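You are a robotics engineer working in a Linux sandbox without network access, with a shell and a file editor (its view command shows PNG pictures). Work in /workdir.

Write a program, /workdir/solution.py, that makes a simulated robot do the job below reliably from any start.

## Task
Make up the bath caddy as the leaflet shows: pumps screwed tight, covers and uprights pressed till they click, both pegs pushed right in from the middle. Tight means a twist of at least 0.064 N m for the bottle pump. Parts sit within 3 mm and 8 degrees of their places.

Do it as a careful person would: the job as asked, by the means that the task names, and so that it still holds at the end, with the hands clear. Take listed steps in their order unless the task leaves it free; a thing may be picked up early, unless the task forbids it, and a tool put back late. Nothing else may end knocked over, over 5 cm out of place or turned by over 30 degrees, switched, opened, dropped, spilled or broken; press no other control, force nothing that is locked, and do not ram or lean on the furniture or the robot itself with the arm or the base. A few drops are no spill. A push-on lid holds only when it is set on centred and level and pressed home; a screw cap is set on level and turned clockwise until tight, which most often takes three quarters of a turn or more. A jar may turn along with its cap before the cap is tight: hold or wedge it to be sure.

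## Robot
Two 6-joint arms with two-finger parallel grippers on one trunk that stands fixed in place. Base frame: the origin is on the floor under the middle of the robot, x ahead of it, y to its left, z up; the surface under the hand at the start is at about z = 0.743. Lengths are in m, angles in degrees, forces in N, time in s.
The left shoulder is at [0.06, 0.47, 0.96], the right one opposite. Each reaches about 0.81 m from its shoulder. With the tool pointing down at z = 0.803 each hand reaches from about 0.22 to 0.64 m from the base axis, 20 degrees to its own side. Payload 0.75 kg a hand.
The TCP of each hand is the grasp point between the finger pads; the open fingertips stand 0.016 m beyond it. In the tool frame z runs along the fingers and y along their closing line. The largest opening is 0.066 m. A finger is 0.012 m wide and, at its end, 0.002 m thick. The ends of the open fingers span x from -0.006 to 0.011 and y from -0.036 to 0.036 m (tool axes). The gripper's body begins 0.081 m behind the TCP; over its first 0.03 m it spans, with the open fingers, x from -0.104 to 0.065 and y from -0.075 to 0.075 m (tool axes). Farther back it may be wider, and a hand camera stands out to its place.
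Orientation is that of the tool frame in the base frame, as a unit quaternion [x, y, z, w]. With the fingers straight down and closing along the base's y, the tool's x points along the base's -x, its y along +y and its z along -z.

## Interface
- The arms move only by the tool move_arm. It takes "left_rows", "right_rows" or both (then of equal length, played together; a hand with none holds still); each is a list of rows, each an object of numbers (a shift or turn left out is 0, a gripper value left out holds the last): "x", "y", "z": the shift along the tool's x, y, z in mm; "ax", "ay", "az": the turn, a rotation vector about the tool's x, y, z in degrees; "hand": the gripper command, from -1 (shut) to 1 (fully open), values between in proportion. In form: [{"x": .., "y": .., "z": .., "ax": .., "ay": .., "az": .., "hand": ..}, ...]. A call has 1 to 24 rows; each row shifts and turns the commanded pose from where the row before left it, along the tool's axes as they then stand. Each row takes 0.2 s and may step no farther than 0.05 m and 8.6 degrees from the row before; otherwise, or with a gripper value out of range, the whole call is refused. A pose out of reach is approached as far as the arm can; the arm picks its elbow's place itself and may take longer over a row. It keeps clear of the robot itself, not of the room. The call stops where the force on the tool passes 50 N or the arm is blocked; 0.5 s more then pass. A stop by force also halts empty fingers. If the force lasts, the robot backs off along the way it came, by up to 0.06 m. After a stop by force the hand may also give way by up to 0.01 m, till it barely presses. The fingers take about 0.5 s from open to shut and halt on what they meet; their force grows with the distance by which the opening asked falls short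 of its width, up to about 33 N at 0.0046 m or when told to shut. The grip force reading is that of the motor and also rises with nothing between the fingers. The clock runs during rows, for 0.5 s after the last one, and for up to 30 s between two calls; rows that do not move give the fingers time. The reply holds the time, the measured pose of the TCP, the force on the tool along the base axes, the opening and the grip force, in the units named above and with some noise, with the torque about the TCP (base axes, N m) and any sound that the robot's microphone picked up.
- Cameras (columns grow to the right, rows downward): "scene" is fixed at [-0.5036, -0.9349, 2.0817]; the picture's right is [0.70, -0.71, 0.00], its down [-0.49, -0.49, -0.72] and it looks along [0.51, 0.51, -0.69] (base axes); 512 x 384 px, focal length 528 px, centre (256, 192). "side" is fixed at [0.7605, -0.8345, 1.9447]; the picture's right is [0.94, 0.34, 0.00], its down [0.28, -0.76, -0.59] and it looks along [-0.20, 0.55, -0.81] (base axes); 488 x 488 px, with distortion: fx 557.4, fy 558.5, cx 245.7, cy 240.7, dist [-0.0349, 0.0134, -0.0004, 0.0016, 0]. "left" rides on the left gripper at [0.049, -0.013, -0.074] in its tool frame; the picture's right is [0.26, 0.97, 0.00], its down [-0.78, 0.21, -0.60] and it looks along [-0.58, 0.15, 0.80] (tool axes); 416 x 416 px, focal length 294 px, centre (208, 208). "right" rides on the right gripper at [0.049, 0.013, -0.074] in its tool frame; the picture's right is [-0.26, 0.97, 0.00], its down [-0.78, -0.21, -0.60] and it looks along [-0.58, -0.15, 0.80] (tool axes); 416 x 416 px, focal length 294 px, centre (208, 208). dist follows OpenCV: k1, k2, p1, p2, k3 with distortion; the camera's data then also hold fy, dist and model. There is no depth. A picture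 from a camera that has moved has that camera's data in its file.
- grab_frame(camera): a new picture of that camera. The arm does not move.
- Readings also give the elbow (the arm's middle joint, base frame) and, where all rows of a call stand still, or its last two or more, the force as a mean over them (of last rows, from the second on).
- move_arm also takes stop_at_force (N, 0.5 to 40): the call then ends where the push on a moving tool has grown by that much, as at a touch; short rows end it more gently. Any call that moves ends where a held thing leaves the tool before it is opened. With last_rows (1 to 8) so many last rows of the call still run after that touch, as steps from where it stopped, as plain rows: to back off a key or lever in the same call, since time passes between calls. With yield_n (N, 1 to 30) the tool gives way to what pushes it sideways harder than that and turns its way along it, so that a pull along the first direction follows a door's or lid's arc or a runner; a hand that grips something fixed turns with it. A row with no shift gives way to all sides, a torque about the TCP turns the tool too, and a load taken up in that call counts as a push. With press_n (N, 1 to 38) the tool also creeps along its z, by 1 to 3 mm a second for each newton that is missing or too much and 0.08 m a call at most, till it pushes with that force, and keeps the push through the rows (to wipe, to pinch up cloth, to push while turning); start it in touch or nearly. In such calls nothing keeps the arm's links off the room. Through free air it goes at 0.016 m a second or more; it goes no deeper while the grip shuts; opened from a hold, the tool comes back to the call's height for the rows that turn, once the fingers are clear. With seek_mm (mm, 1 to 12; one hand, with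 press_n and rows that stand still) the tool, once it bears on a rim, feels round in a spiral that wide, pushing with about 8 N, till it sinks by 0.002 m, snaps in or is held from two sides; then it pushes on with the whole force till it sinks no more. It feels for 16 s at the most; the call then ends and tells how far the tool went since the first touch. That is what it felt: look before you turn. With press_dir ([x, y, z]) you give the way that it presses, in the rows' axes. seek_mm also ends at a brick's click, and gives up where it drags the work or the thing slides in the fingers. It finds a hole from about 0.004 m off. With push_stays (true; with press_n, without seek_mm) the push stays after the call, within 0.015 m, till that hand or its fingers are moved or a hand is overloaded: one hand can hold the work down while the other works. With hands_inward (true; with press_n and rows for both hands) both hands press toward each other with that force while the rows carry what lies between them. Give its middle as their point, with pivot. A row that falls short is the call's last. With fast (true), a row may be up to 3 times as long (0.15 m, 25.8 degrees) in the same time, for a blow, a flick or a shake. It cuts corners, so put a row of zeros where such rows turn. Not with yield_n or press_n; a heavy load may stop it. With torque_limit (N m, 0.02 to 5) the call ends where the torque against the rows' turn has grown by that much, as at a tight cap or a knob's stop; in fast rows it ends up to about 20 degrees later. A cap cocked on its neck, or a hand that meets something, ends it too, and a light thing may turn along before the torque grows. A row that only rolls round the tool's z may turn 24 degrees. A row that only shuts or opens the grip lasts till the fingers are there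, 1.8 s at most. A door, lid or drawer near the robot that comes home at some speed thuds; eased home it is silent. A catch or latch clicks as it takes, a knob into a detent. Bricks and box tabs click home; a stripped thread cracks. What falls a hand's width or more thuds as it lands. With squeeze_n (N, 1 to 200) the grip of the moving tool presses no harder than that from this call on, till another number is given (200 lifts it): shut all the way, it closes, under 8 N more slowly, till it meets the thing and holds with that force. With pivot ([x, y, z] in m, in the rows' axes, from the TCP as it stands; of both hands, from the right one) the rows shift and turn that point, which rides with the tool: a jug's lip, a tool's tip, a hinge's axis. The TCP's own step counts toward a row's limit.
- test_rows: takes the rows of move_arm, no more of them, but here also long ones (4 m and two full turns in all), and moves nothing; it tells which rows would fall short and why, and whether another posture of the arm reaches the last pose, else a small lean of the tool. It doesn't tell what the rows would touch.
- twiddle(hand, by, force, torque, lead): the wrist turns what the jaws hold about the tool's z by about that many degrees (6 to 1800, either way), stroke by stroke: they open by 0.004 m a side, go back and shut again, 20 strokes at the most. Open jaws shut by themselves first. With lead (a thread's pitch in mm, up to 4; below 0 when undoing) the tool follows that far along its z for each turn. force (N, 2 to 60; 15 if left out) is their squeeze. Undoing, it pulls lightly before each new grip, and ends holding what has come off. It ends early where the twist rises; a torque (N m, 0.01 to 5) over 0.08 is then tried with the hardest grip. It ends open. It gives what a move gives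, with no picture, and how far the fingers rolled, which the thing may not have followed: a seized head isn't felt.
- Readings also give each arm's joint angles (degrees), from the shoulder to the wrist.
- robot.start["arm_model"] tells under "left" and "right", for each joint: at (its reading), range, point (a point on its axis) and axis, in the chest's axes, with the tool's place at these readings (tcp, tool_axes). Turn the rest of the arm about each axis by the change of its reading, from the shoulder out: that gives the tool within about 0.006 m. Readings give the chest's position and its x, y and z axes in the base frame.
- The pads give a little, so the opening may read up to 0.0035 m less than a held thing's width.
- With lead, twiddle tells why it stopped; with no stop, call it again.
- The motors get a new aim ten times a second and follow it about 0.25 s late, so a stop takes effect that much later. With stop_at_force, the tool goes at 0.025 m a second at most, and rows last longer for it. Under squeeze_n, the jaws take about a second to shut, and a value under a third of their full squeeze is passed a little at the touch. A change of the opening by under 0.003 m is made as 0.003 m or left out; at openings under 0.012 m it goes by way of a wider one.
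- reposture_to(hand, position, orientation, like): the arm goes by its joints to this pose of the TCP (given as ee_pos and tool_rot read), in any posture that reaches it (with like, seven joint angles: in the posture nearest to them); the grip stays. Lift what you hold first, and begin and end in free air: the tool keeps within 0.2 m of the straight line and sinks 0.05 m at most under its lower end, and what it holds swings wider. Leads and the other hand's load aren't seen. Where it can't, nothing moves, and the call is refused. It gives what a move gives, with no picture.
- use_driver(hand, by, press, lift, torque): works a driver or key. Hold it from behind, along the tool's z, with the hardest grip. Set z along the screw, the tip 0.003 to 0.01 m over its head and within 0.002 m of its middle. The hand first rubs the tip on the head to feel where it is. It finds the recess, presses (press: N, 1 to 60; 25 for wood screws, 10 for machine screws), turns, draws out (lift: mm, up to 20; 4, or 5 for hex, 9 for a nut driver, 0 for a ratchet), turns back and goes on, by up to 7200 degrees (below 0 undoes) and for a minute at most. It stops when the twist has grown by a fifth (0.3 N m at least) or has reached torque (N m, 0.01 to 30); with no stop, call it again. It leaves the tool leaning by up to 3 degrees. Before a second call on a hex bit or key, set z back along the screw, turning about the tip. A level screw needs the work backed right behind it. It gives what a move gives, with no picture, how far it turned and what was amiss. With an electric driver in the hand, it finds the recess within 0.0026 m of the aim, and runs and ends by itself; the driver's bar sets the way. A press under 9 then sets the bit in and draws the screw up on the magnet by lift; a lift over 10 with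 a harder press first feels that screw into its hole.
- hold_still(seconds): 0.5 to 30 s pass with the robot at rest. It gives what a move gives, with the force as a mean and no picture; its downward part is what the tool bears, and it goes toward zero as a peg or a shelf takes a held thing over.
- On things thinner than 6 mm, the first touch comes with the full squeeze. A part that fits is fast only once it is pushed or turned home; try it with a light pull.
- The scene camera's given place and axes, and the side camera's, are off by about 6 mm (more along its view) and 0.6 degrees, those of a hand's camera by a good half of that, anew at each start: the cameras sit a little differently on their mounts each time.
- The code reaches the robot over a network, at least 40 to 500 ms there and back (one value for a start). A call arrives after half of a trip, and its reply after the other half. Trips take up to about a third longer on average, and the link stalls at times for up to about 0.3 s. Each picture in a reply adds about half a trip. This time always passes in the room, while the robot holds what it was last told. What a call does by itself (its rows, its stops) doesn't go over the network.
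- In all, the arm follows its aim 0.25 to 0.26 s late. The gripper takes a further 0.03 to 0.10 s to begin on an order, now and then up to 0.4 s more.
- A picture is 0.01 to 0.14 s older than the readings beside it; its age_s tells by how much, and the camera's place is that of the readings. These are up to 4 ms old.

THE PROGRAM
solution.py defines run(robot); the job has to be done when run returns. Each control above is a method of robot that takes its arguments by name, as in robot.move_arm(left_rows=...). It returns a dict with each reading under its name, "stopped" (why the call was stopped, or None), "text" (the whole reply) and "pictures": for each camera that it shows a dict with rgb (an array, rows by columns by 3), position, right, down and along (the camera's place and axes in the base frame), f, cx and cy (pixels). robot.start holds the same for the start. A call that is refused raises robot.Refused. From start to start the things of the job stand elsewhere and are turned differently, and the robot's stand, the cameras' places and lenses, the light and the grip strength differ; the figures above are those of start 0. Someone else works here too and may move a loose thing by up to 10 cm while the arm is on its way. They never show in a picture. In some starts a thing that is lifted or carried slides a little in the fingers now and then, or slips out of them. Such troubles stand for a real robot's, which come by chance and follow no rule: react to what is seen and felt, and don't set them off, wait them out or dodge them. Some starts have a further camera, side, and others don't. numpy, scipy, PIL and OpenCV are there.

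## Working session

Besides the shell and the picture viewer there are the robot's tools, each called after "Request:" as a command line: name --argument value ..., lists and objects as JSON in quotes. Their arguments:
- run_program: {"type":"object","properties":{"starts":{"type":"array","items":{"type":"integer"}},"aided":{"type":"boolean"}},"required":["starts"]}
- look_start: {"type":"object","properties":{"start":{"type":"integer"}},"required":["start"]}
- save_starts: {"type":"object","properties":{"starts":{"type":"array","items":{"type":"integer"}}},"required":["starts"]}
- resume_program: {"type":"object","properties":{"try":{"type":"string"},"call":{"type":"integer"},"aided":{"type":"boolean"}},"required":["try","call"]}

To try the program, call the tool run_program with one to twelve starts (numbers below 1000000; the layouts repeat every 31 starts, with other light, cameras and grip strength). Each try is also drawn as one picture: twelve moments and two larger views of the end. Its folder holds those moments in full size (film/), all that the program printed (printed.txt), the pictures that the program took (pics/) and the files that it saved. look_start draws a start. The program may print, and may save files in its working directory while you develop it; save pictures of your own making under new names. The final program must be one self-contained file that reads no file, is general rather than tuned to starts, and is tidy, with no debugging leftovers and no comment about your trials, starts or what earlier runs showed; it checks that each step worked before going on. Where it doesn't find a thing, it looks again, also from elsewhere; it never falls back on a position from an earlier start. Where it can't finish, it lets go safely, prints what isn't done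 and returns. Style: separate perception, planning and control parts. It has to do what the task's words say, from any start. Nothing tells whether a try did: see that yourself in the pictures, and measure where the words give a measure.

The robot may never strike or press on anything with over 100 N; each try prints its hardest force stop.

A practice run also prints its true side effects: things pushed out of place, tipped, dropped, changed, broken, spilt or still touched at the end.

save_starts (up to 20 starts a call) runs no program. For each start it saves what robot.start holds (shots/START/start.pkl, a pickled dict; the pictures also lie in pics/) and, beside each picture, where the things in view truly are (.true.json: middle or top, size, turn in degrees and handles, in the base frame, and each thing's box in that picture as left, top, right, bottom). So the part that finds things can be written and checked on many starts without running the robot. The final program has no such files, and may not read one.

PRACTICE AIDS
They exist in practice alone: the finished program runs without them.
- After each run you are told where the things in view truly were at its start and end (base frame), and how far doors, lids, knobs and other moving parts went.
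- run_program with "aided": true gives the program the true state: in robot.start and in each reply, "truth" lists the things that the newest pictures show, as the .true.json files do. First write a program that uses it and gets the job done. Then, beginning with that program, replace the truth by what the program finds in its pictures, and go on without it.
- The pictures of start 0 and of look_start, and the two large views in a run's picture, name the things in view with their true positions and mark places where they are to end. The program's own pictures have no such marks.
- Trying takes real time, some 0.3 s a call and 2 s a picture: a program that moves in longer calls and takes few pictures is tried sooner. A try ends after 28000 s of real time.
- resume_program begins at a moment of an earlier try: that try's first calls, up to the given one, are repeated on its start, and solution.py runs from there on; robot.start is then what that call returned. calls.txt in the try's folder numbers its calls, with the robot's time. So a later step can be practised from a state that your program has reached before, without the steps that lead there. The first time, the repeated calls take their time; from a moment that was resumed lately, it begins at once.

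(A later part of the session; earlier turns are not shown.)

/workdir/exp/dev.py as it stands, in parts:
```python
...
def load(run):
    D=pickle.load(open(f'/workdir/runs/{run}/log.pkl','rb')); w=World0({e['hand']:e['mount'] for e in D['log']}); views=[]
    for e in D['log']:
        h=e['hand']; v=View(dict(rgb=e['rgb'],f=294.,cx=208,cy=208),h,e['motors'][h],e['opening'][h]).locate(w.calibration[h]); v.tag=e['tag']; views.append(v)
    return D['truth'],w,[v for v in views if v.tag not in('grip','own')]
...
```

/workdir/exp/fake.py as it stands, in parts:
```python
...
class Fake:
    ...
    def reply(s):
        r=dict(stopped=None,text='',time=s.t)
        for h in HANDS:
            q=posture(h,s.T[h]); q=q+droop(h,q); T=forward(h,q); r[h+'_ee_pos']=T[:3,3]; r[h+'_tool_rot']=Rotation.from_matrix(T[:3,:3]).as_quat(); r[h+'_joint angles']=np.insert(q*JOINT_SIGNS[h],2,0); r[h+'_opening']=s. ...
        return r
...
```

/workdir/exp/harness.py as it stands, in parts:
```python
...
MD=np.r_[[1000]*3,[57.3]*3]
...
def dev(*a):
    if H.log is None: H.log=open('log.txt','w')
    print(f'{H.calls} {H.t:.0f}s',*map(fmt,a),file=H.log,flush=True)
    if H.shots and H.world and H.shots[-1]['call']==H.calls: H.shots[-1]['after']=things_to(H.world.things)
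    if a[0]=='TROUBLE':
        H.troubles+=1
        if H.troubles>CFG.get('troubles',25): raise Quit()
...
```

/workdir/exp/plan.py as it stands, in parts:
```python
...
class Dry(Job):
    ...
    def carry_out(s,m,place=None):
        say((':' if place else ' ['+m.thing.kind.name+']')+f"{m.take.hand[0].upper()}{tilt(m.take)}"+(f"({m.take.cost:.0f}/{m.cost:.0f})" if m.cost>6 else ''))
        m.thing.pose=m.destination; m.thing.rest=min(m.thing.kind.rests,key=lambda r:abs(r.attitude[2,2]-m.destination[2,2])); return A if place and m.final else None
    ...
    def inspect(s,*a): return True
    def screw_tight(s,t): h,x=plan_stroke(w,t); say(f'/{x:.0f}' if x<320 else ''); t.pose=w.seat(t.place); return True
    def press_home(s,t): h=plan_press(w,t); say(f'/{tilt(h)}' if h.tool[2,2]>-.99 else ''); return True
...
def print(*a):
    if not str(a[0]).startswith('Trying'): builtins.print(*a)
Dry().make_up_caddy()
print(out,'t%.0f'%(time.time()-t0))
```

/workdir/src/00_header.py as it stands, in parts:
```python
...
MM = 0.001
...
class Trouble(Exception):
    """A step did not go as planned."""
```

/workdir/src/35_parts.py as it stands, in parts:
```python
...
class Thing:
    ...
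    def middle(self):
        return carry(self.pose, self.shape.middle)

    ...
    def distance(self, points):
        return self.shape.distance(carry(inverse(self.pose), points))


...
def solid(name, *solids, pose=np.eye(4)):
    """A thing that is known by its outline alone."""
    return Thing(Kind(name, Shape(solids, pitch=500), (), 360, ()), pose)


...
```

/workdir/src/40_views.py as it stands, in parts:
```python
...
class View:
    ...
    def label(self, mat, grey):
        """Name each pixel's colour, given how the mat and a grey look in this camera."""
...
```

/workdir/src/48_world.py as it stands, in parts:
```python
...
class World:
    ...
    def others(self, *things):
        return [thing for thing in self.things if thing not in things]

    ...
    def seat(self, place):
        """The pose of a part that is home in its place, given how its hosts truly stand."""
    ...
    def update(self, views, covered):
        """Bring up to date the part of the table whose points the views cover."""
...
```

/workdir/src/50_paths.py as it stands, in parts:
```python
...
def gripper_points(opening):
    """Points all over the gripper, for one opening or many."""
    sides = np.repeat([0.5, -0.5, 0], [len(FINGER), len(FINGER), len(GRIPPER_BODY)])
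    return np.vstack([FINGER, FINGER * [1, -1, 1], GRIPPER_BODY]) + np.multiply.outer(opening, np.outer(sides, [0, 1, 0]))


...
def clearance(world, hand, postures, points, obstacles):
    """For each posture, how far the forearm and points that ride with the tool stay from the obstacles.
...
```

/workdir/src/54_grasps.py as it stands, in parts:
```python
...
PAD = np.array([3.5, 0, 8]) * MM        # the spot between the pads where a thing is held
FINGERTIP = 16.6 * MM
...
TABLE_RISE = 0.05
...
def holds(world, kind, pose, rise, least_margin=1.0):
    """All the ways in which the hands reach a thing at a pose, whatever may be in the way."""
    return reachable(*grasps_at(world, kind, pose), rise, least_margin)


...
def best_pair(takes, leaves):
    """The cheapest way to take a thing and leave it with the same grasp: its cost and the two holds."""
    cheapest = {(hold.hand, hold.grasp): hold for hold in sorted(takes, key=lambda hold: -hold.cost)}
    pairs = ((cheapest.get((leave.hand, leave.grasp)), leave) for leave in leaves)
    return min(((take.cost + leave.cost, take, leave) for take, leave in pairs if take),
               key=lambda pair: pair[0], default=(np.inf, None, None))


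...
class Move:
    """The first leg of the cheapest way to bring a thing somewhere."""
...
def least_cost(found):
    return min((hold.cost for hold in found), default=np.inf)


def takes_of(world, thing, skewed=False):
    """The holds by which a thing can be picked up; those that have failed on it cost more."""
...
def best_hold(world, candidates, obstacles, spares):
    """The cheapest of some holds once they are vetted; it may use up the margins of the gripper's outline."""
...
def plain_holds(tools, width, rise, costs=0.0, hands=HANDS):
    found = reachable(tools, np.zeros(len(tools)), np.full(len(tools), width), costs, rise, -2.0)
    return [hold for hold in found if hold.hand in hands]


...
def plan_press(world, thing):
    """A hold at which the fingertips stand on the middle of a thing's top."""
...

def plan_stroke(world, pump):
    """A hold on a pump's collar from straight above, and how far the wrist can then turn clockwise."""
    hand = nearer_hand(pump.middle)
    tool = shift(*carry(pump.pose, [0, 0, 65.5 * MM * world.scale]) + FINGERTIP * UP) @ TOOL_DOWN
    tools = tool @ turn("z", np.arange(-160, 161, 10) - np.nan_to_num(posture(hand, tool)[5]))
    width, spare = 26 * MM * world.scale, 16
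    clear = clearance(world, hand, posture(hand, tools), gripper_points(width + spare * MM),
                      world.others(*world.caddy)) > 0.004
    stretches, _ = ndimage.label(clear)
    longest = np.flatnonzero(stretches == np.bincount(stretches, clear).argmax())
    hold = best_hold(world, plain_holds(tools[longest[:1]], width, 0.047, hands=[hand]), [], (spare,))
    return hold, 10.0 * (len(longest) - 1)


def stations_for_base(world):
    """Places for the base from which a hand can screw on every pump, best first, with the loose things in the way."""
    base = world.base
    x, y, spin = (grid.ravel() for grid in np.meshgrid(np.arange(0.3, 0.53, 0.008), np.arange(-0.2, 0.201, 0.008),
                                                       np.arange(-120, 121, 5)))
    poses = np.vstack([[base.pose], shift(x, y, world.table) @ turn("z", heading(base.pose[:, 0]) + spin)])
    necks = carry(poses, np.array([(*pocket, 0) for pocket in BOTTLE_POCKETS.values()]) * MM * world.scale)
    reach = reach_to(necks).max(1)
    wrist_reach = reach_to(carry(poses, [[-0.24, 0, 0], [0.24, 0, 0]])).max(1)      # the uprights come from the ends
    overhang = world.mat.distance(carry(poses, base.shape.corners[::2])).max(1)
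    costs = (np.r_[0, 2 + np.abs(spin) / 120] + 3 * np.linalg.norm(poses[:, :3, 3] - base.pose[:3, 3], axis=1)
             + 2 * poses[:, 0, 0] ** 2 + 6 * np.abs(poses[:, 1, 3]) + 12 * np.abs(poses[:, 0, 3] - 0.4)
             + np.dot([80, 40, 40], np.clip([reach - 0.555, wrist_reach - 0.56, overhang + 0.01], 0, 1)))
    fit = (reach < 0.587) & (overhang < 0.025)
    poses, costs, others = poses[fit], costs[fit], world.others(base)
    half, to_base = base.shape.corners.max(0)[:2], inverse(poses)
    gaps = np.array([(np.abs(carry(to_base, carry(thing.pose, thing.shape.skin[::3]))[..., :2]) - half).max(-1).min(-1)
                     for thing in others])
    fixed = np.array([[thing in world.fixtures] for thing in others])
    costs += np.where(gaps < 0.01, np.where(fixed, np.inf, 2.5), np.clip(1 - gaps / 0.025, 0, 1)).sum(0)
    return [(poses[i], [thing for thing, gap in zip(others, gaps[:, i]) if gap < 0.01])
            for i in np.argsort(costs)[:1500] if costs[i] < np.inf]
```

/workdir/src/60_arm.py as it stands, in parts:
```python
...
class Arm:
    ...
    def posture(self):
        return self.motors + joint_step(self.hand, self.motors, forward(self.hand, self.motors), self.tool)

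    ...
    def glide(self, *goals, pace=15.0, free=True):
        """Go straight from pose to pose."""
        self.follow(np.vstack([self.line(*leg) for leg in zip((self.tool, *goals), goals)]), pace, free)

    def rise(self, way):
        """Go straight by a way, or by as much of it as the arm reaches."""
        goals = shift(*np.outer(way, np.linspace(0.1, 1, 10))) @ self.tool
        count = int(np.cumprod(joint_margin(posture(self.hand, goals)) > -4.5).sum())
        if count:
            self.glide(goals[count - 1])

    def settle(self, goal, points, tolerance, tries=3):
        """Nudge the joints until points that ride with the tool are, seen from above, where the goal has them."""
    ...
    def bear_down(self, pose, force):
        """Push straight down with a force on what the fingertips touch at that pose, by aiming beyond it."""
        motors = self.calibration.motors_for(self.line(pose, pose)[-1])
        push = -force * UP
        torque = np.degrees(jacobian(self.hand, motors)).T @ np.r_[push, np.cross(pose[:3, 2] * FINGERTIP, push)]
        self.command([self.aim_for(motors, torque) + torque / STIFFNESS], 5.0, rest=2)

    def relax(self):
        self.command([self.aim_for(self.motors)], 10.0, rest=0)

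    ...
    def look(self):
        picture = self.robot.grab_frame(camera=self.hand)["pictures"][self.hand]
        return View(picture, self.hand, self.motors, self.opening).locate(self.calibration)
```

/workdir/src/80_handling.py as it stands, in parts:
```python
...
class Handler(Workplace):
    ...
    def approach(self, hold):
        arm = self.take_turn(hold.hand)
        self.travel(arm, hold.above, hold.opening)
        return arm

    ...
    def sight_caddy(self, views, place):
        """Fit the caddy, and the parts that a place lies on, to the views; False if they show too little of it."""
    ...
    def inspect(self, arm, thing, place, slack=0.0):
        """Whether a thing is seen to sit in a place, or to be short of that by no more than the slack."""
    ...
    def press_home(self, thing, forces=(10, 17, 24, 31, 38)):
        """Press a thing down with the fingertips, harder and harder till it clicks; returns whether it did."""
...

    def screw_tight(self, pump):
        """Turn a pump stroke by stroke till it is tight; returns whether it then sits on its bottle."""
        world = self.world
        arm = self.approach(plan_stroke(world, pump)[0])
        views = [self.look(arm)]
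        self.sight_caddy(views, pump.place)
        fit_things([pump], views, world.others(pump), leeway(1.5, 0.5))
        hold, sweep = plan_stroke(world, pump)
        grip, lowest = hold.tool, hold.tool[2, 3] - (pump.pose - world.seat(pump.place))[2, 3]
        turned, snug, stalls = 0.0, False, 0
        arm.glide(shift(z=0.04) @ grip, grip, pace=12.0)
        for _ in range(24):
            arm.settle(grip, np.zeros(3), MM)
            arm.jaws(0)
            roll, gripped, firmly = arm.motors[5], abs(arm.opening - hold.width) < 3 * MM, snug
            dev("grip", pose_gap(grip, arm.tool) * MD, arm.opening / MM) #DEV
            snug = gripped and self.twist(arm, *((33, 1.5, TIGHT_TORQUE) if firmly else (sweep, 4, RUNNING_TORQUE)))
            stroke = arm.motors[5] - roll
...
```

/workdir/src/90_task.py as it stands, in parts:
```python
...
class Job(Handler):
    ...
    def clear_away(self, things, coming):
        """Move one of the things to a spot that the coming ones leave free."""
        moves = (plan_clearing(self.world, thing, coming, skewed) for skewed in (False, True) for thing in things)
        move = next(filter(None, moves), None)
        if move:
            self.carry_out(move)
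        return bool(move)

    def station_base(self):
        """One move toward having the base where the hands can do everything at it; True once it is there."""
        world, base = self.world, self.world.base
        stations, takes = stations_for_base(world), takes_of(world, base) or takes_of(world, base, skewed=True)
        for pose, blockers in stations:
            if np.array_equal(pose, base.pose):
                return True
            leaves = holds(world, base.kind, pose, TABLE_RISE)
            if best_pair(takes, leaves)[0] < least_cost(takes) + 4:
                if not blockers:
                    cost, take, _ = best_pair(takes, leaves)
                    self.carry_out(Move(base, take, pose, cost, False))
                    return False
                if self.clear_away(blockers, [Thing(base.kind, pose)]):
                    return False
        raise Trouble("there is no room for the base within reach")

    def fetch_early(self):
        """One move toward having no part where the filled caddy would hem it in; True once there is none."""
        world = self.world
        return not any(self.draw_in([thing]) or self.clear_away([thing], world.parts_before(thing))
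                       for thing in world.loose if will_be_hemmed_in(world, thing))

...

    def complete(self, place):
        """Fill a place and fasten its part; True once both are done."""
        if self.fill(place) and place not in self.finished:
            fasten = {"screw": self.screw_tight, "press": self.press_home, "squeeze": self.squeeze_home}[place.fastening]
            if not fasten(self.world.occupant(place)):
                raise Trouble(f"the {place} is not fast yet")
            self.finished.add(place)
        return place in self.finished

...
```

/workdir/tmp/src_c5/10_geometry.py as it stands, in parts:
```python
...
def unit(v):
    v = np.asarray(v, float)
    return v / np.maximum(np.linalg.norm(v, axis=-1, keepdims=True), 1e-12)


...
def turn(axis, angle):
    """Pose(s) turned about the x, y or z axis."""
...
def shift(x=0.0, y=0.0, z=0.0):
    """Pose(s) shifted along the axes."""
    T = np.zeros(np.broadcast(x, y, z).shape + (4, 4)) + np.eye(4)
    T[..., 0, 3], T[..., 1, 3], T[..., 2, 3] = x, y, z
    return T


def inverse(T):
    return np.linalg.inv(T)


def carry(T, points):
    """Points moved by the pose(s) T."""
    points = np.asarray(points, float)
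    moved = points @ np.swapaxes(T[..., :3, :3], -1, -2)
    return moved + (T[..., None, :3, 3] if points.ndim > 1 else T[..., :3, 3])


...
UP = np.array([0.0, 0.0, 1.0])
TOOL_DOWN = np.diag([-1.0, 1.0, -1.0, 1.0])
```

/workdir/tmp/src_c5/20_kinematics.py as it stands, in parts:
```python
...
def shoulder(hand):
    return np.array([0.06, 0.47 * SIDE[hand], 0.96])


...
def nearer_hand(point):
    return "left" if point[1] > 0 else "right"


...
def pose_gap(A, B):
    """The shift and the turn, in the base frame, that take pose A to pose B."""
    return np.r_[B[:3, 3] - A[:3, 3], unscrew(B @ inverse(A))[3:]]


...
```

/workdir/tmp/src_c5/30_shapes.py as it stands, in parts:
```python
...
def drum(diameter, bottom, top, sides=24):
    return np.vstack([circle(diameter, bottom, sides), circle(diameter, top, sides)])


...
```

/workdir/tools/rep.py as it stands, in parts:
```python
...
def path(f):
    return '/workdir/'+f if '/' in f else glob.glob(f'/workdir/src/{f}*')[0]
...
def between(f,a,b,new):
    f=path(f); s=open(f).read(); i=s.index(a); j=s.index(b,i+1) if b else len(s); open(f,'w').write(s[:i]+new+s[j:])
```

```bash
cd /workdir && export OMP_NUM_THREADS=1; tools/ed <<'E'
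between('54_','def plan_stroke','def stations_for_base','''def plan_stroke(world, pump):
    """A hold on a pump's collar from straight above, and how far the wrist can then turn clockwise."""
    hand = nearer_hand(pump.middle)
    tool = shift(*carry(pump.pose, [0, 0, 65.5 * MM * world.scale]) + FINGERTIP * UP) @ TOOL_DOWN
    tools = tool @ turn("z", np.arange(-160, 161, 10) - np.nan_to_num(posture(hand, tool)[5]))
    width, spare = 26 * MM * world.scale, 16
    clear = clearance(world, hand, posture(hand, tools), gripper_points(width + spare * MM),
                      world.others(*world.caddy)) > 0.004
    stretches, _ = ndimage.label(clear)
    longest = np.flatnonzero(clear & (stretches == np.bincount(stretches, clear).argmax()))
    if len(longest) < 8:
        return None, 0.0
    hold = best_hold(world, plain_holds(tools[longest[:1]], width, 0.047, hands=[hand]), [], (spare,))
    return hold, 10.0 * (len(longest) - 1)


def in_the_way_of_turning(world, pump):
    """The loose things that the gripper would sweep as it turns over a pump, and the room that it needs."""
    room = solid("room", drum(290, 110, 400), pose=pump.pose)
    return [thing for thing in world.loose if room.distance(thing.corners).min() < 0], [room]


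''')
rep('54_','''    costs = (np.r_[0, 2 + np.abs(spin) / 120] + 3 * np.linalg.norm(poses[:, :3, 3] - base.pose[:3, 3], axis=1)
             + 2 * poses[:, 0, 0] ** 2 + 6 * np.abs(poses[:, 1, 3]) + 12 * np.abs(poses[:, 0, 3] - 0.4)
             + np.dot([80, 40, 40], np.clip([reach - 0.555, wrist_reach - 0.56, overhang + 0.01], 0, 1)))
''','''    aside = np.abs(poses[:, 1, 3])              # far to one side, the other hand no longer reaches the base
    costs = (np.r_[0, 2 + np.abs(spin) / 120] + 3 * np.linalg.norm(poses[:, :3, 3] - base.pose[:3, 3], axis=1)
             + 2 * poses[:, 0, 0] ** 2 + 6 * aside + 12 * np.abs(poses[:, 0, 3] - 0.4)
             + np.interp(aside, (0.06, 0.11), (0, 6))
             + np.dot([80, 40, 40], np.clip([reach - 0.555, wrist_reach - 0.56, overhang + 0.01], 0, 1)))
''')
rep('80_','''    def screw_tight(self, pump):''','''    def screw_tight(self, pump, hold, sweep):''',
'''        arm = self.approach(plan_stroke(world, pump)[0])
        views = [self.look(arm)]
''','''        arm, before = self.approach(hold), pump.middle
        views = [self.look(arm)]
''',
'''        hold, sweep = plan_stroke(world, pump)
        grip, lowest = hold.tool, hold.tool[2, 3] - (pump.pose - world.seat(pump.place))[2, 3]
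''','''        grip = shift(*pump.middle - before) @ hold.tool
        lowest = grip[2, 3] - (pump.pose - world.seat(pump.place))[2, 3]
''')
rep('90_','''    def complete(self, place):''','''    def screw_on(self, pump):
        """Screw a pump tight, or else make room for that; True once it is tight."""
        hold, sweep = plan_stroke(self.world, pump)
        if not hold:
            self.clear_away(*in_the_way_of_turning(self.world, pump))
        return bool(hold) and self.screw_tight(pump, hold, sweep)

    def complete(self, place):''','"screw": self.screw_tight','"screw": self.screw_on')
between('90_','    def station_base','    def fetch_early','''    def station_base(self):
        """One move toward having the base where the hands can do everything at it; True once it is there."""
        world, base, immovable = self.world, self.world.base, set()
        stations, takes = stations_for_base(world), takes_of(world, base) or takes_of(world, base, skewed=True)
        for pose, blockers in stations:
            if np.array_equal(pose, base.pose):
                return True
            cost, take, _ = best_pair(takes, holds(world, base.kind, pose, TABLE_RISE))
            if cost < least_cost(takes) + 4 and immovable.isdisjoint(blockers):
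                if not blockers:
                    self.carry_out(Move(base, take, pose, cost, False))
                    return False
                if self.clear_away(blockers, [Thing(base.kind, pose)]):
                    return False
                immovable.update(blockers)
        raise Trouble("there is no room for the base within reach")

''')
rep('exp/plan.py','def screw_tight(s,t): h,x=plan_stroke(w,t);','def screw_tight(s,t,h,x):',"print(out,'t%.0f'","print(out,'y%.0f'%(w.base.middle[1]*100),'t%.0f'")
E
ls runs | grep -E "^0(11|28|32|36|37|38|4)" | sort -r | awk -F start '{L=$2%31; if(!(L in s) && system("test -f runs/"$0"/world.pkl")==0){s[L]=1; print}}' > tmp/surveys.txt; wc -l tmp/surveys.txt; (tools/plans $(cat tmp/surveys.txt) > tmp/plans.txt 2>&1 &); tools/lg 043_start110 235 310 'MOVE|sight|down|shut|lift|load|SIDE|TROUBLE' | cut -c1-140 | head -30; tools/lg 043_start110 430 436 | cut -c1-140; tools/lg 043_start110 695 735 'MOVE|TROU|sight' | cut -c1-140; tools/lg 043_start99 151 160 | cut -c1-140
```

```text
31 tmp/surveys.txt
235 MOVE orange soap left 267 final cost 4.06 8.42 at [668.3 102.9 762.4] tilt 45.0 q [-28 60 54 -27 24 36]
240 sight orange soap 0.80 [1.5 0.9]
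243 down [0.3 0.4 0.7 0.1 0.1 0.1] op 66.0 66.0
244 shut [0.5 -1.1 0.6 -0.1 -0.1 -0] op 51.9 51.9
245 lift [-3.2 2.4 6.9 0.5 1 0.2]
249 TROUBLE the orange soap does not come up
265 MOVE orange soap left 163 via cost 2.21 8.29 at [660.8 105 767] tilt 43.7 q [-28 61 51 -28 28 38]
267 sight orange soap 0.59 [8.3 0.3]
267 TROUBLE things have moved at the orange soap
267 MOVE orange soap left 186 final cost 4.42 5.78 at [653.1 107.9 766.2] tilt 28.7 q [-29 68 33 -11 53 -158]
270 sight orange soap 0.77 [7.8 1.1]
270 TROUBLE things have moved at the orange soap
270 MOVE orange soap left 189 final cost 2.82 8.68 at [660.3 105.4 764.5] tilt 43.7 q [-28 60 54 -28 27 38]
274 sight orange soap 0.64 [5.9 0.3]
277 down [-0.7 -0.5 -0.1 -0.1 0 -0.1] op 65.8 66.0
278 shut [-0.2 -0.3 0.3 0.2 -0 -0.4] op 51.9 51.9
279 lift [-3.2 1.5 8.1 0.6 1.1 -0.1]
282 load 0.61 [-2.2 0 5.7 0 0.6 0.1] op 51.9
284 load 0.73 [-0.3 0.1 0.8 -0.1 0.2 -0] op 51.9
310 MOVE blue bottle left 2 final cost 0.20 0.35 at [648.3 370.6 777.2] tilt 15.0 q [-8 50 64 -6 52 -158]
430 caddy 0.50 102 [-0.7 -0 -0.4 0.1 -0 -0.4]
430 inspect 0.87 [1.7 0.6] [0.7 1.2 1]
430 ===== back left pump cpu 117 real 756
430 MOVE pump left 10 final cost 0.98 2.70 at [543.5 487.6 745.7] tilt 15.2 q [3 34 105 -3 25 7]
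432 sight pump 0.16 [28.7 2.9]
432 TROUBLE things have moved at the pump
695 TROUBLE no plan
710 MOVE pump left 132 via cost 9.02 19.3 at [586.6 338.7 751.1] tilt 11.3 q [-9 60 47 -2 84 -99]
714 sight pump 0.75 [0.6 0.3]
731 MOVE pump left 6 final cost 1.45 2.28 at [477.4 548.8 745.7] tilt 46.0 q [33 44 100 -53 62 139]
733 sight pump 0.90 [11.3 1.4]
733 TROUBLE things have moved at the pump
733 MOVE pump left 8 final cost 0.92 2.81 at [466.3 546.6 745.6] tilt 29.9 q [28 36 106 -41 49 127]
735 sight pump 0.89 [1.7 0.4]
151 MOVE base right 15 via cost 3.22 4.70 at [577 -75.3 760] tilt 45.0 q [26 67 44 49 59 -89]
156 sight base 0.94 [0.8 0.1]
158 met [2.8 1.7 6.3 0.5 -0.9 -0.2] [2.8 1.7 24.3 0.5 -0.9 -0.2]
158 TROUBLE the fingers have met something at the base
159 MOVE base right 32 via cost 3.58 4.96 at [576.4 -74.9 760.2] tilt 45.0 q [25 66 46 50 58 89]
```

```bash
cd /workdir && cat > tmp/a.py <<'E'
import pickle,numpy as np,sys
np.set_printoptions(precision=2,suppress=True,linewidth=200)
for e in pickle.load(open(f'runs/{sys.argv[1]}/ctl.pkl','rb')):
    if int(sys.argv[2])<=e['call']<=int(sys.argv[3]): print(e['call'],e['who'][-2:],'moved',e['m']-e['m0'],'m-aim',e['m']-e['aims'][-1],'bias',e['bias'][[1,2,4]],'fr',e['fr'][[1,2,4]])
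E
python tmp/a.py 043_start110 240 250; grep -h " lift " runs/04[23]*/log.txt | sed 's/[][]//g' | awk '{print int($6/2)*2}' | sort -n | uniq -c | tr '\n' ' '
```

```text
240 ['glide', 'follow'] moved [-0.12  0.69  1.43 -0.28 -2.4  -0.09] m-aim [ 0.36  0.52  0.23 -0.15  0.36  0.43] bias [-0.04 -0.07 -0.08] fr [0.62 0.46 0.05]
241 ['glide', 'follow'] moved [-0.09  1.93 -0.18 -1.33 -1.56  1.27] m-aim [ 0.26  0.56  0.98  0.16  0.48 -0.32] bias [-0.   -0.09 -0.08] fr [0.65 0.45 0.05]
242 ['glide', 'follow'] moved [-0.    2.13 -0.45 -0.96 -1.33  1.24] m-aim [ 0.12  0.68  0.8   0.75  0.7  -0.82] bias [ 0.02 -0.08 -0.1 ] fr [0.66 0.45 0.07]
244 ['glide', 'follow'] moved [ 0.02 -1.38  0.81  1.82  1.5  -2.08] m-aim [ 0.07  2.81  0.61  0.28  0.07 -0.04] bias [ 0.02 -0.05 -0.14] fr [0.66 0.42 0.1 ]
245 ['release', 'relax'] moved [-0.01 -0.03  0.2  -0.52  0.14  0.19] m-aim [ 0.03  1.31  0.72 -0.2   0.51  0.05] bias [ 0.02 -0.05 -0.14] fr [0.66 0.42 0.1 ]
247 ['glide', 'follow'] moved [ 0.01 -4.41 -0.18  4.22  4.7  -4.5 ] m-aim [0.07 2.52 1.1  0.43 0.13 0.1 ] bias [ 0.02 -0.05 -0.14] fr [0.66 0.42 0.1 ]
249 ['travel', 'follow'] moved [-16.33 -15.11 -11.22  23.93  57.11 -77.24] m-aim [ 0.22  2.17  0.85 -0.08 -0.19  0.59] bias [-0.04 -0.07 -0.12] fr [0.7  0.44 0.11]
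      1 0       2 2       2 4       3 6       3 8       3 10       5 12      21 14      55 16      59 18      58 20       2 22 
```

```bash
cd /workdir && tools/ed <<'E'
rep('80_','arm.glide(shift(*0.02 * unit(hold.way_up)) @ start, free=False)','''pull = 0.042 * np.linalg.norm(start[:3, 3] - shoulder(arm.hand))      # the arm is softer the farther it reaches
        arm.glide(shift(*pull * unit(hold.way_up)) @ start, free=False)''')
E
awk '/=====/{p=$0} p~/cover/ && / (bottom|press|inspect|TROUBLE|rubbed) |snap|click/ {s=$0; gsub(/[][]/," ",s); split(s,a," "); if(a[3]=="bottom") printf "\n%s b(%s %s %s)",substr(FILENAME,15,3),a[4],a[5],a[6]; else if(a[3]=="press") printf " p%s",a[4]; else if(a[3]=="inspect"&&a[4]!="more") printf " i(%s %s %s)",a[7],a[8],a[9]; else if (a[3]=="TROUBLE") printf " T"; else if(a[3]==">>") printf " C"}' runs/04[023]*/log.txt | awk '{z=$4; sub(/\)/,"",z); if(z+0>1.5)print; else n++} END{print n" others"}' | cut -c1-130
```

```text
10/ b(1.1 -1.9 4.6) i(0.7 0.7 5) C p10 i(0.3 0.2 -0.1)
10/ b(2.2 -1.7 3.9) i(-0.1 0.5 4.3) C p10 i(-0.6 0.2 -0)
10/ b(2.1 -1.3 4.5) i(0.3 0.1 4) C p10 i(0.1 0.4 -0.7) T
48/ b(1.3 -2.1 4.2) i(-2.1 1.1 4.2) p10 C p17 i(-1.9 0.8 0)
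48/ b(1.5 -2.1 3.8) i(0.4 0.3 3.2) C p10 i(-0 -0.1 -0.5)
5/l b(0.8 -2.7 3.8) i(-2.4 -0.5 3.9) p10 p17 p24 C p31 i(-1.5 -0.3 -0.6)
6/l b(1.3 -1.9 2.3) i(-1.5 -0.5 1.5) p10 C p17 i(-1.5 -0 -0.4)
6/l b(1.1 -0.1 4.4) i(-0.5 -0.1 3.4) p10 C p17 i(-0.3 0.2 -0)
8/l b(0.6 -1.9 2.4) i(-1.6 0.5 1.3) C p10 i(-1.6 0.6 -0.6)
8/l b(1.4 -1.8 4) i(-0 0 4.9) C p10 i(0.1 0.1 -0.3) C
9/l b(0.8 -2.7 5.4) i(2.4 0.5 5.5) p10 p17 p24 C p31 i(0.7 -0.1 -0.3)
39/ b(2.4 -1.7 4.6) i(-1.2 0.2 4.4) p10 p17 C p24 i(-2.3 0.7 -0)
39/ b(1.2 -2.1 3.3) i(0 -0 4.4) p10 p17 C p24 i(-0.4 0 -0.1)
39/ b(1.9 -1.3 3.9) i(-0 0 4.8) C p10 i(-0.2 0.1 0.3)
40/ b(1.6 -2.6 5) i(0.6 2.9 6.2) T
40/ b(0.7 -2.3 3.6) i(-1.5 -1 5) p10 p17 C p24 i(-1.1 -0.5 -0.7)
79/ b(1.4 -1.2 5.3) i(0.5 -0.5 3.6) p10 p17 C p24 i(1.4 0.8 -0.6)
79/ b(2.3 -1.9 4) i(-1.9 0.7 1.4) p10 C p17 i(-1.9 0.5 -0.5)
79/ b(2.1 -2.2 4.4) i(-1.3 3.3 5.7) T
79/ b(1.9 3 4.3) i(-0.1 0.5 4) p10 p17 C p24 i(0.1 0.6 0.5)
81/ b(1.2 1.4 4.1) i(-1.8 0.4 3.5) p10 p17 p24 C p31 i(-0.9 -0.2 -1)
81/ b(-1.1 3.4 3.2) i(0.6 1.8 3) p10 p17 p24 C p31 i(0.9 0.2 0.3)
110 b(1.4 -2.8 4.1) i(-0.9 -0 3.8) p10 p17 C p24 i(-0.6 -1.1 0.1)
60/ b(0.6 -1.3 3.8) i(-0.1 0.4 2.8) p10 p17 C p24 i(-0 0.2 -0.3)
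60/ b(0.9 0.8 4.3) i(-0.2 1.1 0.9) p10 p17 C p24 i(-0.1 1.1 -0.5)
99/ b(1.2 -1.6 2.9) i(-2.1 0.6 3.3) C i(-1.4 0.6 -0.8)
99/ b(1.7 -1.2 3.7) i(-0 -0 4.8) T C
99/ b(1.2 -0.5 4) i(-0.1 -0.8 3.9) C p10 i(-0.1 -0.6 -0.4)
99/ b(1.9 -1.5 4.3) i(-2 -0 6.1) C p10 i(-0.1 -0.5 -0.2)
31 others
```

```bash
cd /workdir && tools/ed <<'E'
between('80_','    def press_home','    def twist','''    def press_home(self, thing):
        """Press a thing down with the fingertips, harder and harder till it clicks; returns whether it is home."""
        hold = plan_press(self.world, thing)
        on_thing = inverse(thing.pose) @ hold.tool
        arm = self.approach(hold)
        self.sight_caddy([self.look(arm)], thing.place)
        goal, clicks, forces = thing.pose @ on_thing, arm.clicks, list(PRESSES)
        arm.glide(shift(z=5 * MM) @ goal, pace=10.0)
        arm.settle(shift(z=5 * MM) @ goal, PAD, 1.4 * MM, 2)
        arm.glide(shift(z=-2 * MM) @ goal, pace=4.0, free=False)
        while forces and arm.clicks == clicks and np.linalg.norm((arm.tool - goal)[:3, 3]) < 7 * MM:
            force = forces[0] #DEV
            arm.bear_down(goal, forces.pop(0))
            dev("press", force, pose_gap(goal, arm.tool) * MD, arm.reply[arm.hand + "_force"]) #DEV
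        arm.relax()
        arm.rise(hold.way_up)
        home = arm.clicks > clicks or not forces        # what bears the hardest press in its seat has clicked before
        return self.inspect(arm, thing, thing.place) and home

''')
rep('80_','HOLDING_FORCE = 8 ','PRESSES = (10, 17, 24, 31, 38)\nHOLDING_FORCE = 8 ')
E
cat > tmp/a.py <<'E'
import pickle,glob,numpy as np,os
for d in sorted(glob.glob('runs/0[2-4]*')):
    F=sorted(glob.glob(d+'/cp*.pkl'),key=lambda f:int(os.path.basename(f)[2:-4])); prev=None
    for f in F:
        W=pickle.load(open(f,'rb')); b=[t for t in W['things'] if t[0]=='base'][0][1]; n=len(W.get('finished',()))
        if prev is not None and pn>0 and np.linalg.norm((b-prev)[:3,3])>.015: print(d[5:],os.path.basename(f),n,((b-prev)[:2,3]*1e3).round(),end=' | ')
        prev,pn=b,n
print()
E
python tmp/a.py; grep -B1 "things have moved" runs/0{28,32,36,37,38,40,42,43}*/log.txt | grep sight | sed 's/runs\///; s/\/log.txt-/ /' | awk '{if($(NF-2)<0.45) print}' | cut -c1-70 | tr '\n' '|'
```

```text
028_start13 cp1293.pkl 19 [45. -5.] | 036_start23 cp709.pkl 11 [ 11. -18.] | 038_start3 cp599.pkl 8 [-26.  79.] | 038_start3 cp714.pkl 9 [ 17. -72.] | 038_start3 cp890.pkl 10 [46. 51.] | 040_start9 cp1246.pkl 19 [ 17. 244.] | 
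028_start11 1542 2976s sight peg 0.00 [0 0]|028_start12 117 204s sight base 0.18 [9.2 0.6]|028_start13 694 1296s sight cover 0.24 [4.1 15.2]|028_start15 828 1720s sight cover 0.07 [4.3 0.9]|032_start18 601 1283s sight token 0.41 [3 9.6]|032_start20 940 1990s sight cover 0.00 [0.3 0.3]|032_start22 208 384s sight token 0.39 [8.3 4.3]|032_start22 237 438s sight token 0.39 [8.6 4.5]|032_start22 292 545s sight token 0.43 [10.3 29.9]|036_start23 754 1603s sight cover 0.05 [0.8 0.8]|036_start25 841 1787s sight cover 0.06 [3.1 0]|036_start26 177 373s sight base 0.12 [5.7 0.4]|036_start27 396 825s sight pump 0.16 [32 0.4]|036_start28 926 2184s sight upright 0.05 [1.2 0.6]|037_start30 940 1973s sight pump 0.00 [0.8 1.3]|038_start7 1084 2367s sight upright 0.24 [5.6 21.1]|040_start48 758 1718s sight cover 0.30 [11.5 2.1]|040_start8 1360 2754s sight peg 0.00 [1.9 0.7]|040_start9 397 835s sight pump 0.05 [33.7 0.9]|042_start39 983 2033s sight upright 0.14 [15.8 1.3]|042_start68 136 302s sight cover 0.01 [3.2 0.6]|043_start110 432 864s sight pump 0.16 [28.7 2.9]|
```

```bash
cd /workdir && cat tmp/plans.txt | cut -c1-220 | head -120; ps aux | grep python | head
```

```text
agent    13644  0.0  0.0   3528  2412 ?        S    18:39   0:00 xargs -P2 -n1 python exp/plan.py
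agent    13758  0.0  0.0   4320  2624 ?        S    18:39   0:00 grep python
```

```bash
cd /workdir && wc -l src/*.py && cat tools/plans && cat tmp/surveys.txt | tr '\n' ' ' && cat src/90_task.py
```

```text
    28 src/00_header.py
    86 src/10_geometry.py
   185 src/20_kinematics.py
   111 src/30_shapes.py
   213 src/35_parts.py
   248 src/40_views.py
   112 src/42_calibrate.py
   237 src/44_detect.py
   205 src/48_world.py
   133 src/50_paths.py
   374 src/54_grasps.py
   131 src/56_pushes.py
   191 src/60_arm.py
   117 src/70_hands.py
   345 src/80_handling.py
   208 src/90_task.py
  2924 total
#!/bin/bash
cd /workdir; export OMP_NUM_THREADS=1; printf "%s\n" "$@" | xargs -P2 -n1 python exp/plan.py 2>&1 | sed -E 's/ (tok|soa|bot|pum|cov|upr|han|peg):[LR][0-9]+(\/[0-9]+)?( |$)/ /g; s/ (tok|soa|bot|pum|cov|upr|han|peg):[LR][0-9]+(\/[0-9]+)?( |$)/ /g' | cut -c1-260
043_start99 043_start80 043_start64 043_start60 043_start34 043_start110 042_start81 042_start40 042_start39 040_start5 040_start10 038_start7 038_start4 037_start54 037_start30 036_start28 036_start27 036_start26 036_start25 036_start24 032_start22 032_start21 032_start20 028_start16 028_start15 028_start14 028_start13 028_start12 028_start11 011_start1 011_start0 # ======================================================================================================
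# The task
# ======================================================================================================

TRIES, MOST_PUSHES = 8, 12
AWKWARD = 7                 # the cost of a hold that is used only if no better one can be brought about


class Job(Handler):
    """Follows the leaflet step by step, and recovers when a step goes wrong."""

    def __init__(self, robot, world):
        super().__init__(robot, world)
        self.setbacks = (Trouble, robot.Refused)
        self.finished = set()
        self.under_way = None       # the part that was last moved toward a place

    def persist(self, tries, action, *arguments):
        """Try an action until it says that it is done; returns whether it came to that."""
        for _ in range(tries):
            try:
                self.tidy_up()
                if action(*arguments):
                    return True
            except self.setbacks as setback:
                print(f"Trying again: {setback}.")
                dev("TROUBLE", setback) #DEV
        return False

    def tidy_up(self):
        """Get the hands empty and clear, and the scene known."""
        world = self.world
        for arm in self.arms.values():
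            if arm.lost:
                world.lose(arm.lost)
                arm.lost = None
            self.back_out(arm)
            thing = arm.load
            if thing:
                self.put_down(arm, plan_unloading(world, arm))
                world.doubts.append(thing.middle)
        self.clear_doubts()

    def get_bearings(self):
        if self.world.mat: return True #DEV
        self.survey()
        base = self.world.base
        base.pose = max(base.pose @ turn("z", [0, 180]), key=lambda pose: pose[0, 0] - pose[1, 0])
        return True

    def carry_out(self, move, place=None):
        """Pick a thing up and put it in its place, or else down on the table; returns the arm if it was placed."""
        thing, take = move.thing, move.take
        dev("MOVE", thing.kind.name, take.hand, take.grasp, "final" if move.final else "via", "cost", take.cost, move.cost, "at", thing.middle / MM, "tilt", angle_between(take.tool[:3, 2], -UP), "q", take.posture.round()) #DEV
        self.world.failures[thing.kind, take.hand, take.grasp] += 1
        arm, placing = self.pick(thing, take), place and move.final
        if placing:
            self.insert(arm, place)
        else:
            self.put_down(arm, move.destination)
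        self.world.failures[thing.kind, take.hand, take.grasp] -= 1
        return arm if placing else None

    def clear_away(self, things, coming):
        """Move one of the things to a spot that the coming ones leave free."""
        moves = (plan_clearing(self.world, thing, coming, skewed) for skewed in (False, True) for thing in things)
        move = next(filter(None, moves), None)
        if move:
            self.carry_out(move)
        return bool(move)

    def station_base(self):
        """One move toward having the base where the hands can do everything at it; True once it is there."""
        world, base, immovable = self.world, self.world.base, set()
        stations, takes = stations_for_base(world), takes_of(world, base) or takes_of(world, base, skewed=True)
        for pose, blockers in stations:
            if np.array_equal(pose, base.pose):
                return True
            cost, take, _ = best_pair(takes, holds(world, base.kind, pose, TABLE_RISE))
            if cost < least_cost(takes) + 4 and immovable.isdisjoint(blockers):
                if not blockers:
                    self.carry_out(Move(base, take, pose, cost, False))
                    return False
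                if self.clear_away(blockers, [Thing(base.kind, pose)]):
                    return False
                immovable.update(blockers)
        raise Trouble("there is no room for the base within reach")

    def fetch_early(self):
        """One move toward having no part where the filled caddy would hem it in; True once there is none."""
        world = self.world
        return not any(self.draw_in([thing]) or self.clear_away([thing], world.parts_before(thing))
                       for thing in world.loose if will_be_hemmed_in(world, thing))

    def plan_filling(self, place):
        """The best move that brings some loose part toward a place, or None."""
        world = self.world
        for skewed in (False, True):
            choices = {thing: takes_of(world, thing, skewed) for thing in world.spares(place)}
            order = {thing: least_cost(takes) - 9 * (thing is self.under_way) for thing, takes in choices.items()}
            if place.part == "upright":         # a standing upright may bar the way to the other one
                order = {thing: order[thing] - 100 * reach_to(thing.middle) for thing in order}
            for thing, takes in sorted(choices.items(), key=lambda choice: order[choice[0]]):
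                move = takes and plan_move(world, thing, takes, world.landing(place), place.rise(world.scale))
                if move:
                    return move
        return None

    def draw_in(self, things, bearable=AWKWARD):
        """Push one of the things toward the open if taking it where it lies costs more than is bearable."""
        world = self.world
        for thing in things:
            if least_cost(takes_of(world, thing)) > bearable and len(world.pushes[thing.kind]) < MOST_PUSHES:
                push = plan_push(world, thing)
                if push:
                    world.pushes[thing.kind].append(push.stroke)
                    self.push(thing, push)
                    return True
        return False

    def make_way(self, place):
        """Clear away something that keeps the fingers from a place or from a part for it."""
        world = self.world
        for thing in world.spares(place):
            for found in (holds(world, thing.kind, thing.pose, pick_rise(thing)),
                          holds(world, thing.kind, world.landing(place), place.rise(world.scale)),
                          skewed_holds(world, thing, pick_rise(thing))):
                if self.clear_away(*in_the_way(world, thing, found)):
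                    return True
        return False

    def fill(self, place):
        """One move toward having the right part in a place; True once it is there."""
        world = self.world
        if world.occupant(place):
            return True
        for thing in world.spares(place):
            if sits_at(thing, world.nearest_seat(place, thing.pose, place.slack)):
                return self.accept(self.take_turn(nearer_hand(thing.middle)), thing, place)
        while self.draw_in(world.spares(place)):
            self.tidy_up()
        move = self.plan_filling(place)
        if (not move or move.take.cost > AWKWARD) and self.make_way(place):
            return False
        if not move:
            if world.lacking(KINDS[place.part]):
                self.search()
            elif not self.draw_in(world.spares(place), 0):
                world.doubts += [thing.middle for thing in world.spares(place)]
                dev("TROUBLE", "no plan") #DEV
            return False
        self.under_way, clicks = move.thing, self.arms[move.take.hand].clicks
        arm = self.carry_out(move, place)
        return bool(arm) and self.accept(arm, move.thing, place, arm.clicks > clicks)

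    def accept(self, arm, thing, place, clicked=False):
        """Count a thing as part of the caddy, provided that it is seen to sit in its place."""
        thing.rest = Rest(firm=False)
        if not self.inspect(arm, thing, place, place.slack):
            raise Trouble(f"the {place} does not sit right")
        thing.place = place
        if not place.fastening or (place.fastening == "press" and clicked):
            self.finished.add(place)
        return True

    def screw_on(self, pump):
        """Screw a pump tight, or else make room for that; True once it is tight."""
        hold, sweep = plan_stroke(self.world, pump)
        if not hold:
            self.clear_away(*in_the_way_of_turning(self.world, pump))
        return bool(hold) and self.screw_tight(pump, hold, sweep)

    def complete(self, place):
        """Fill a place and fasten its part; True once both are done."""
        if self.fill(place) and place not in self.finished:
            fasten = {"screw": self.screw_on, "press": self.press_home, "squeeze": self.squeeze_home}[place.fastening]
            if not fasten(self.world.occupant(place)):
                raise Trouble(f"the {place} is not fast yet")
            self.finished.add(place)
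        return place in self.finished

    def make_up_caddy(self):
        if not self.persist(3, self.get_bearings):
            return
        checkpoint(self, "survey") #DEV
        if len(self.world.caddy) == 1:
            self.persist(12, self.station_base)
            self.persist(TRIES, self.fetch_early)
        for step in LEAFLET:
            for place in step * 2:
                if place not in self.finished:
                    checkpoint(self, place) #DEV
                    self.persist(TRIES, self.complete, place)
            if not self.finished.issuperset(step):
                return

    def withdraw(self):
        for arm in self.arms.values():
            self.park(arm)
        return True


def run(robot):
    job = Job(robot, World(robot.start))
    job.make_up_caddy()
    job.persist(4, job.withdraw)
    undone = [str(place) for step in LEAFLET for place in step if place not in job.finished]
    print("Not done: " + ", ".join(undone) + "." if undone else "The caddy is made up.")
```

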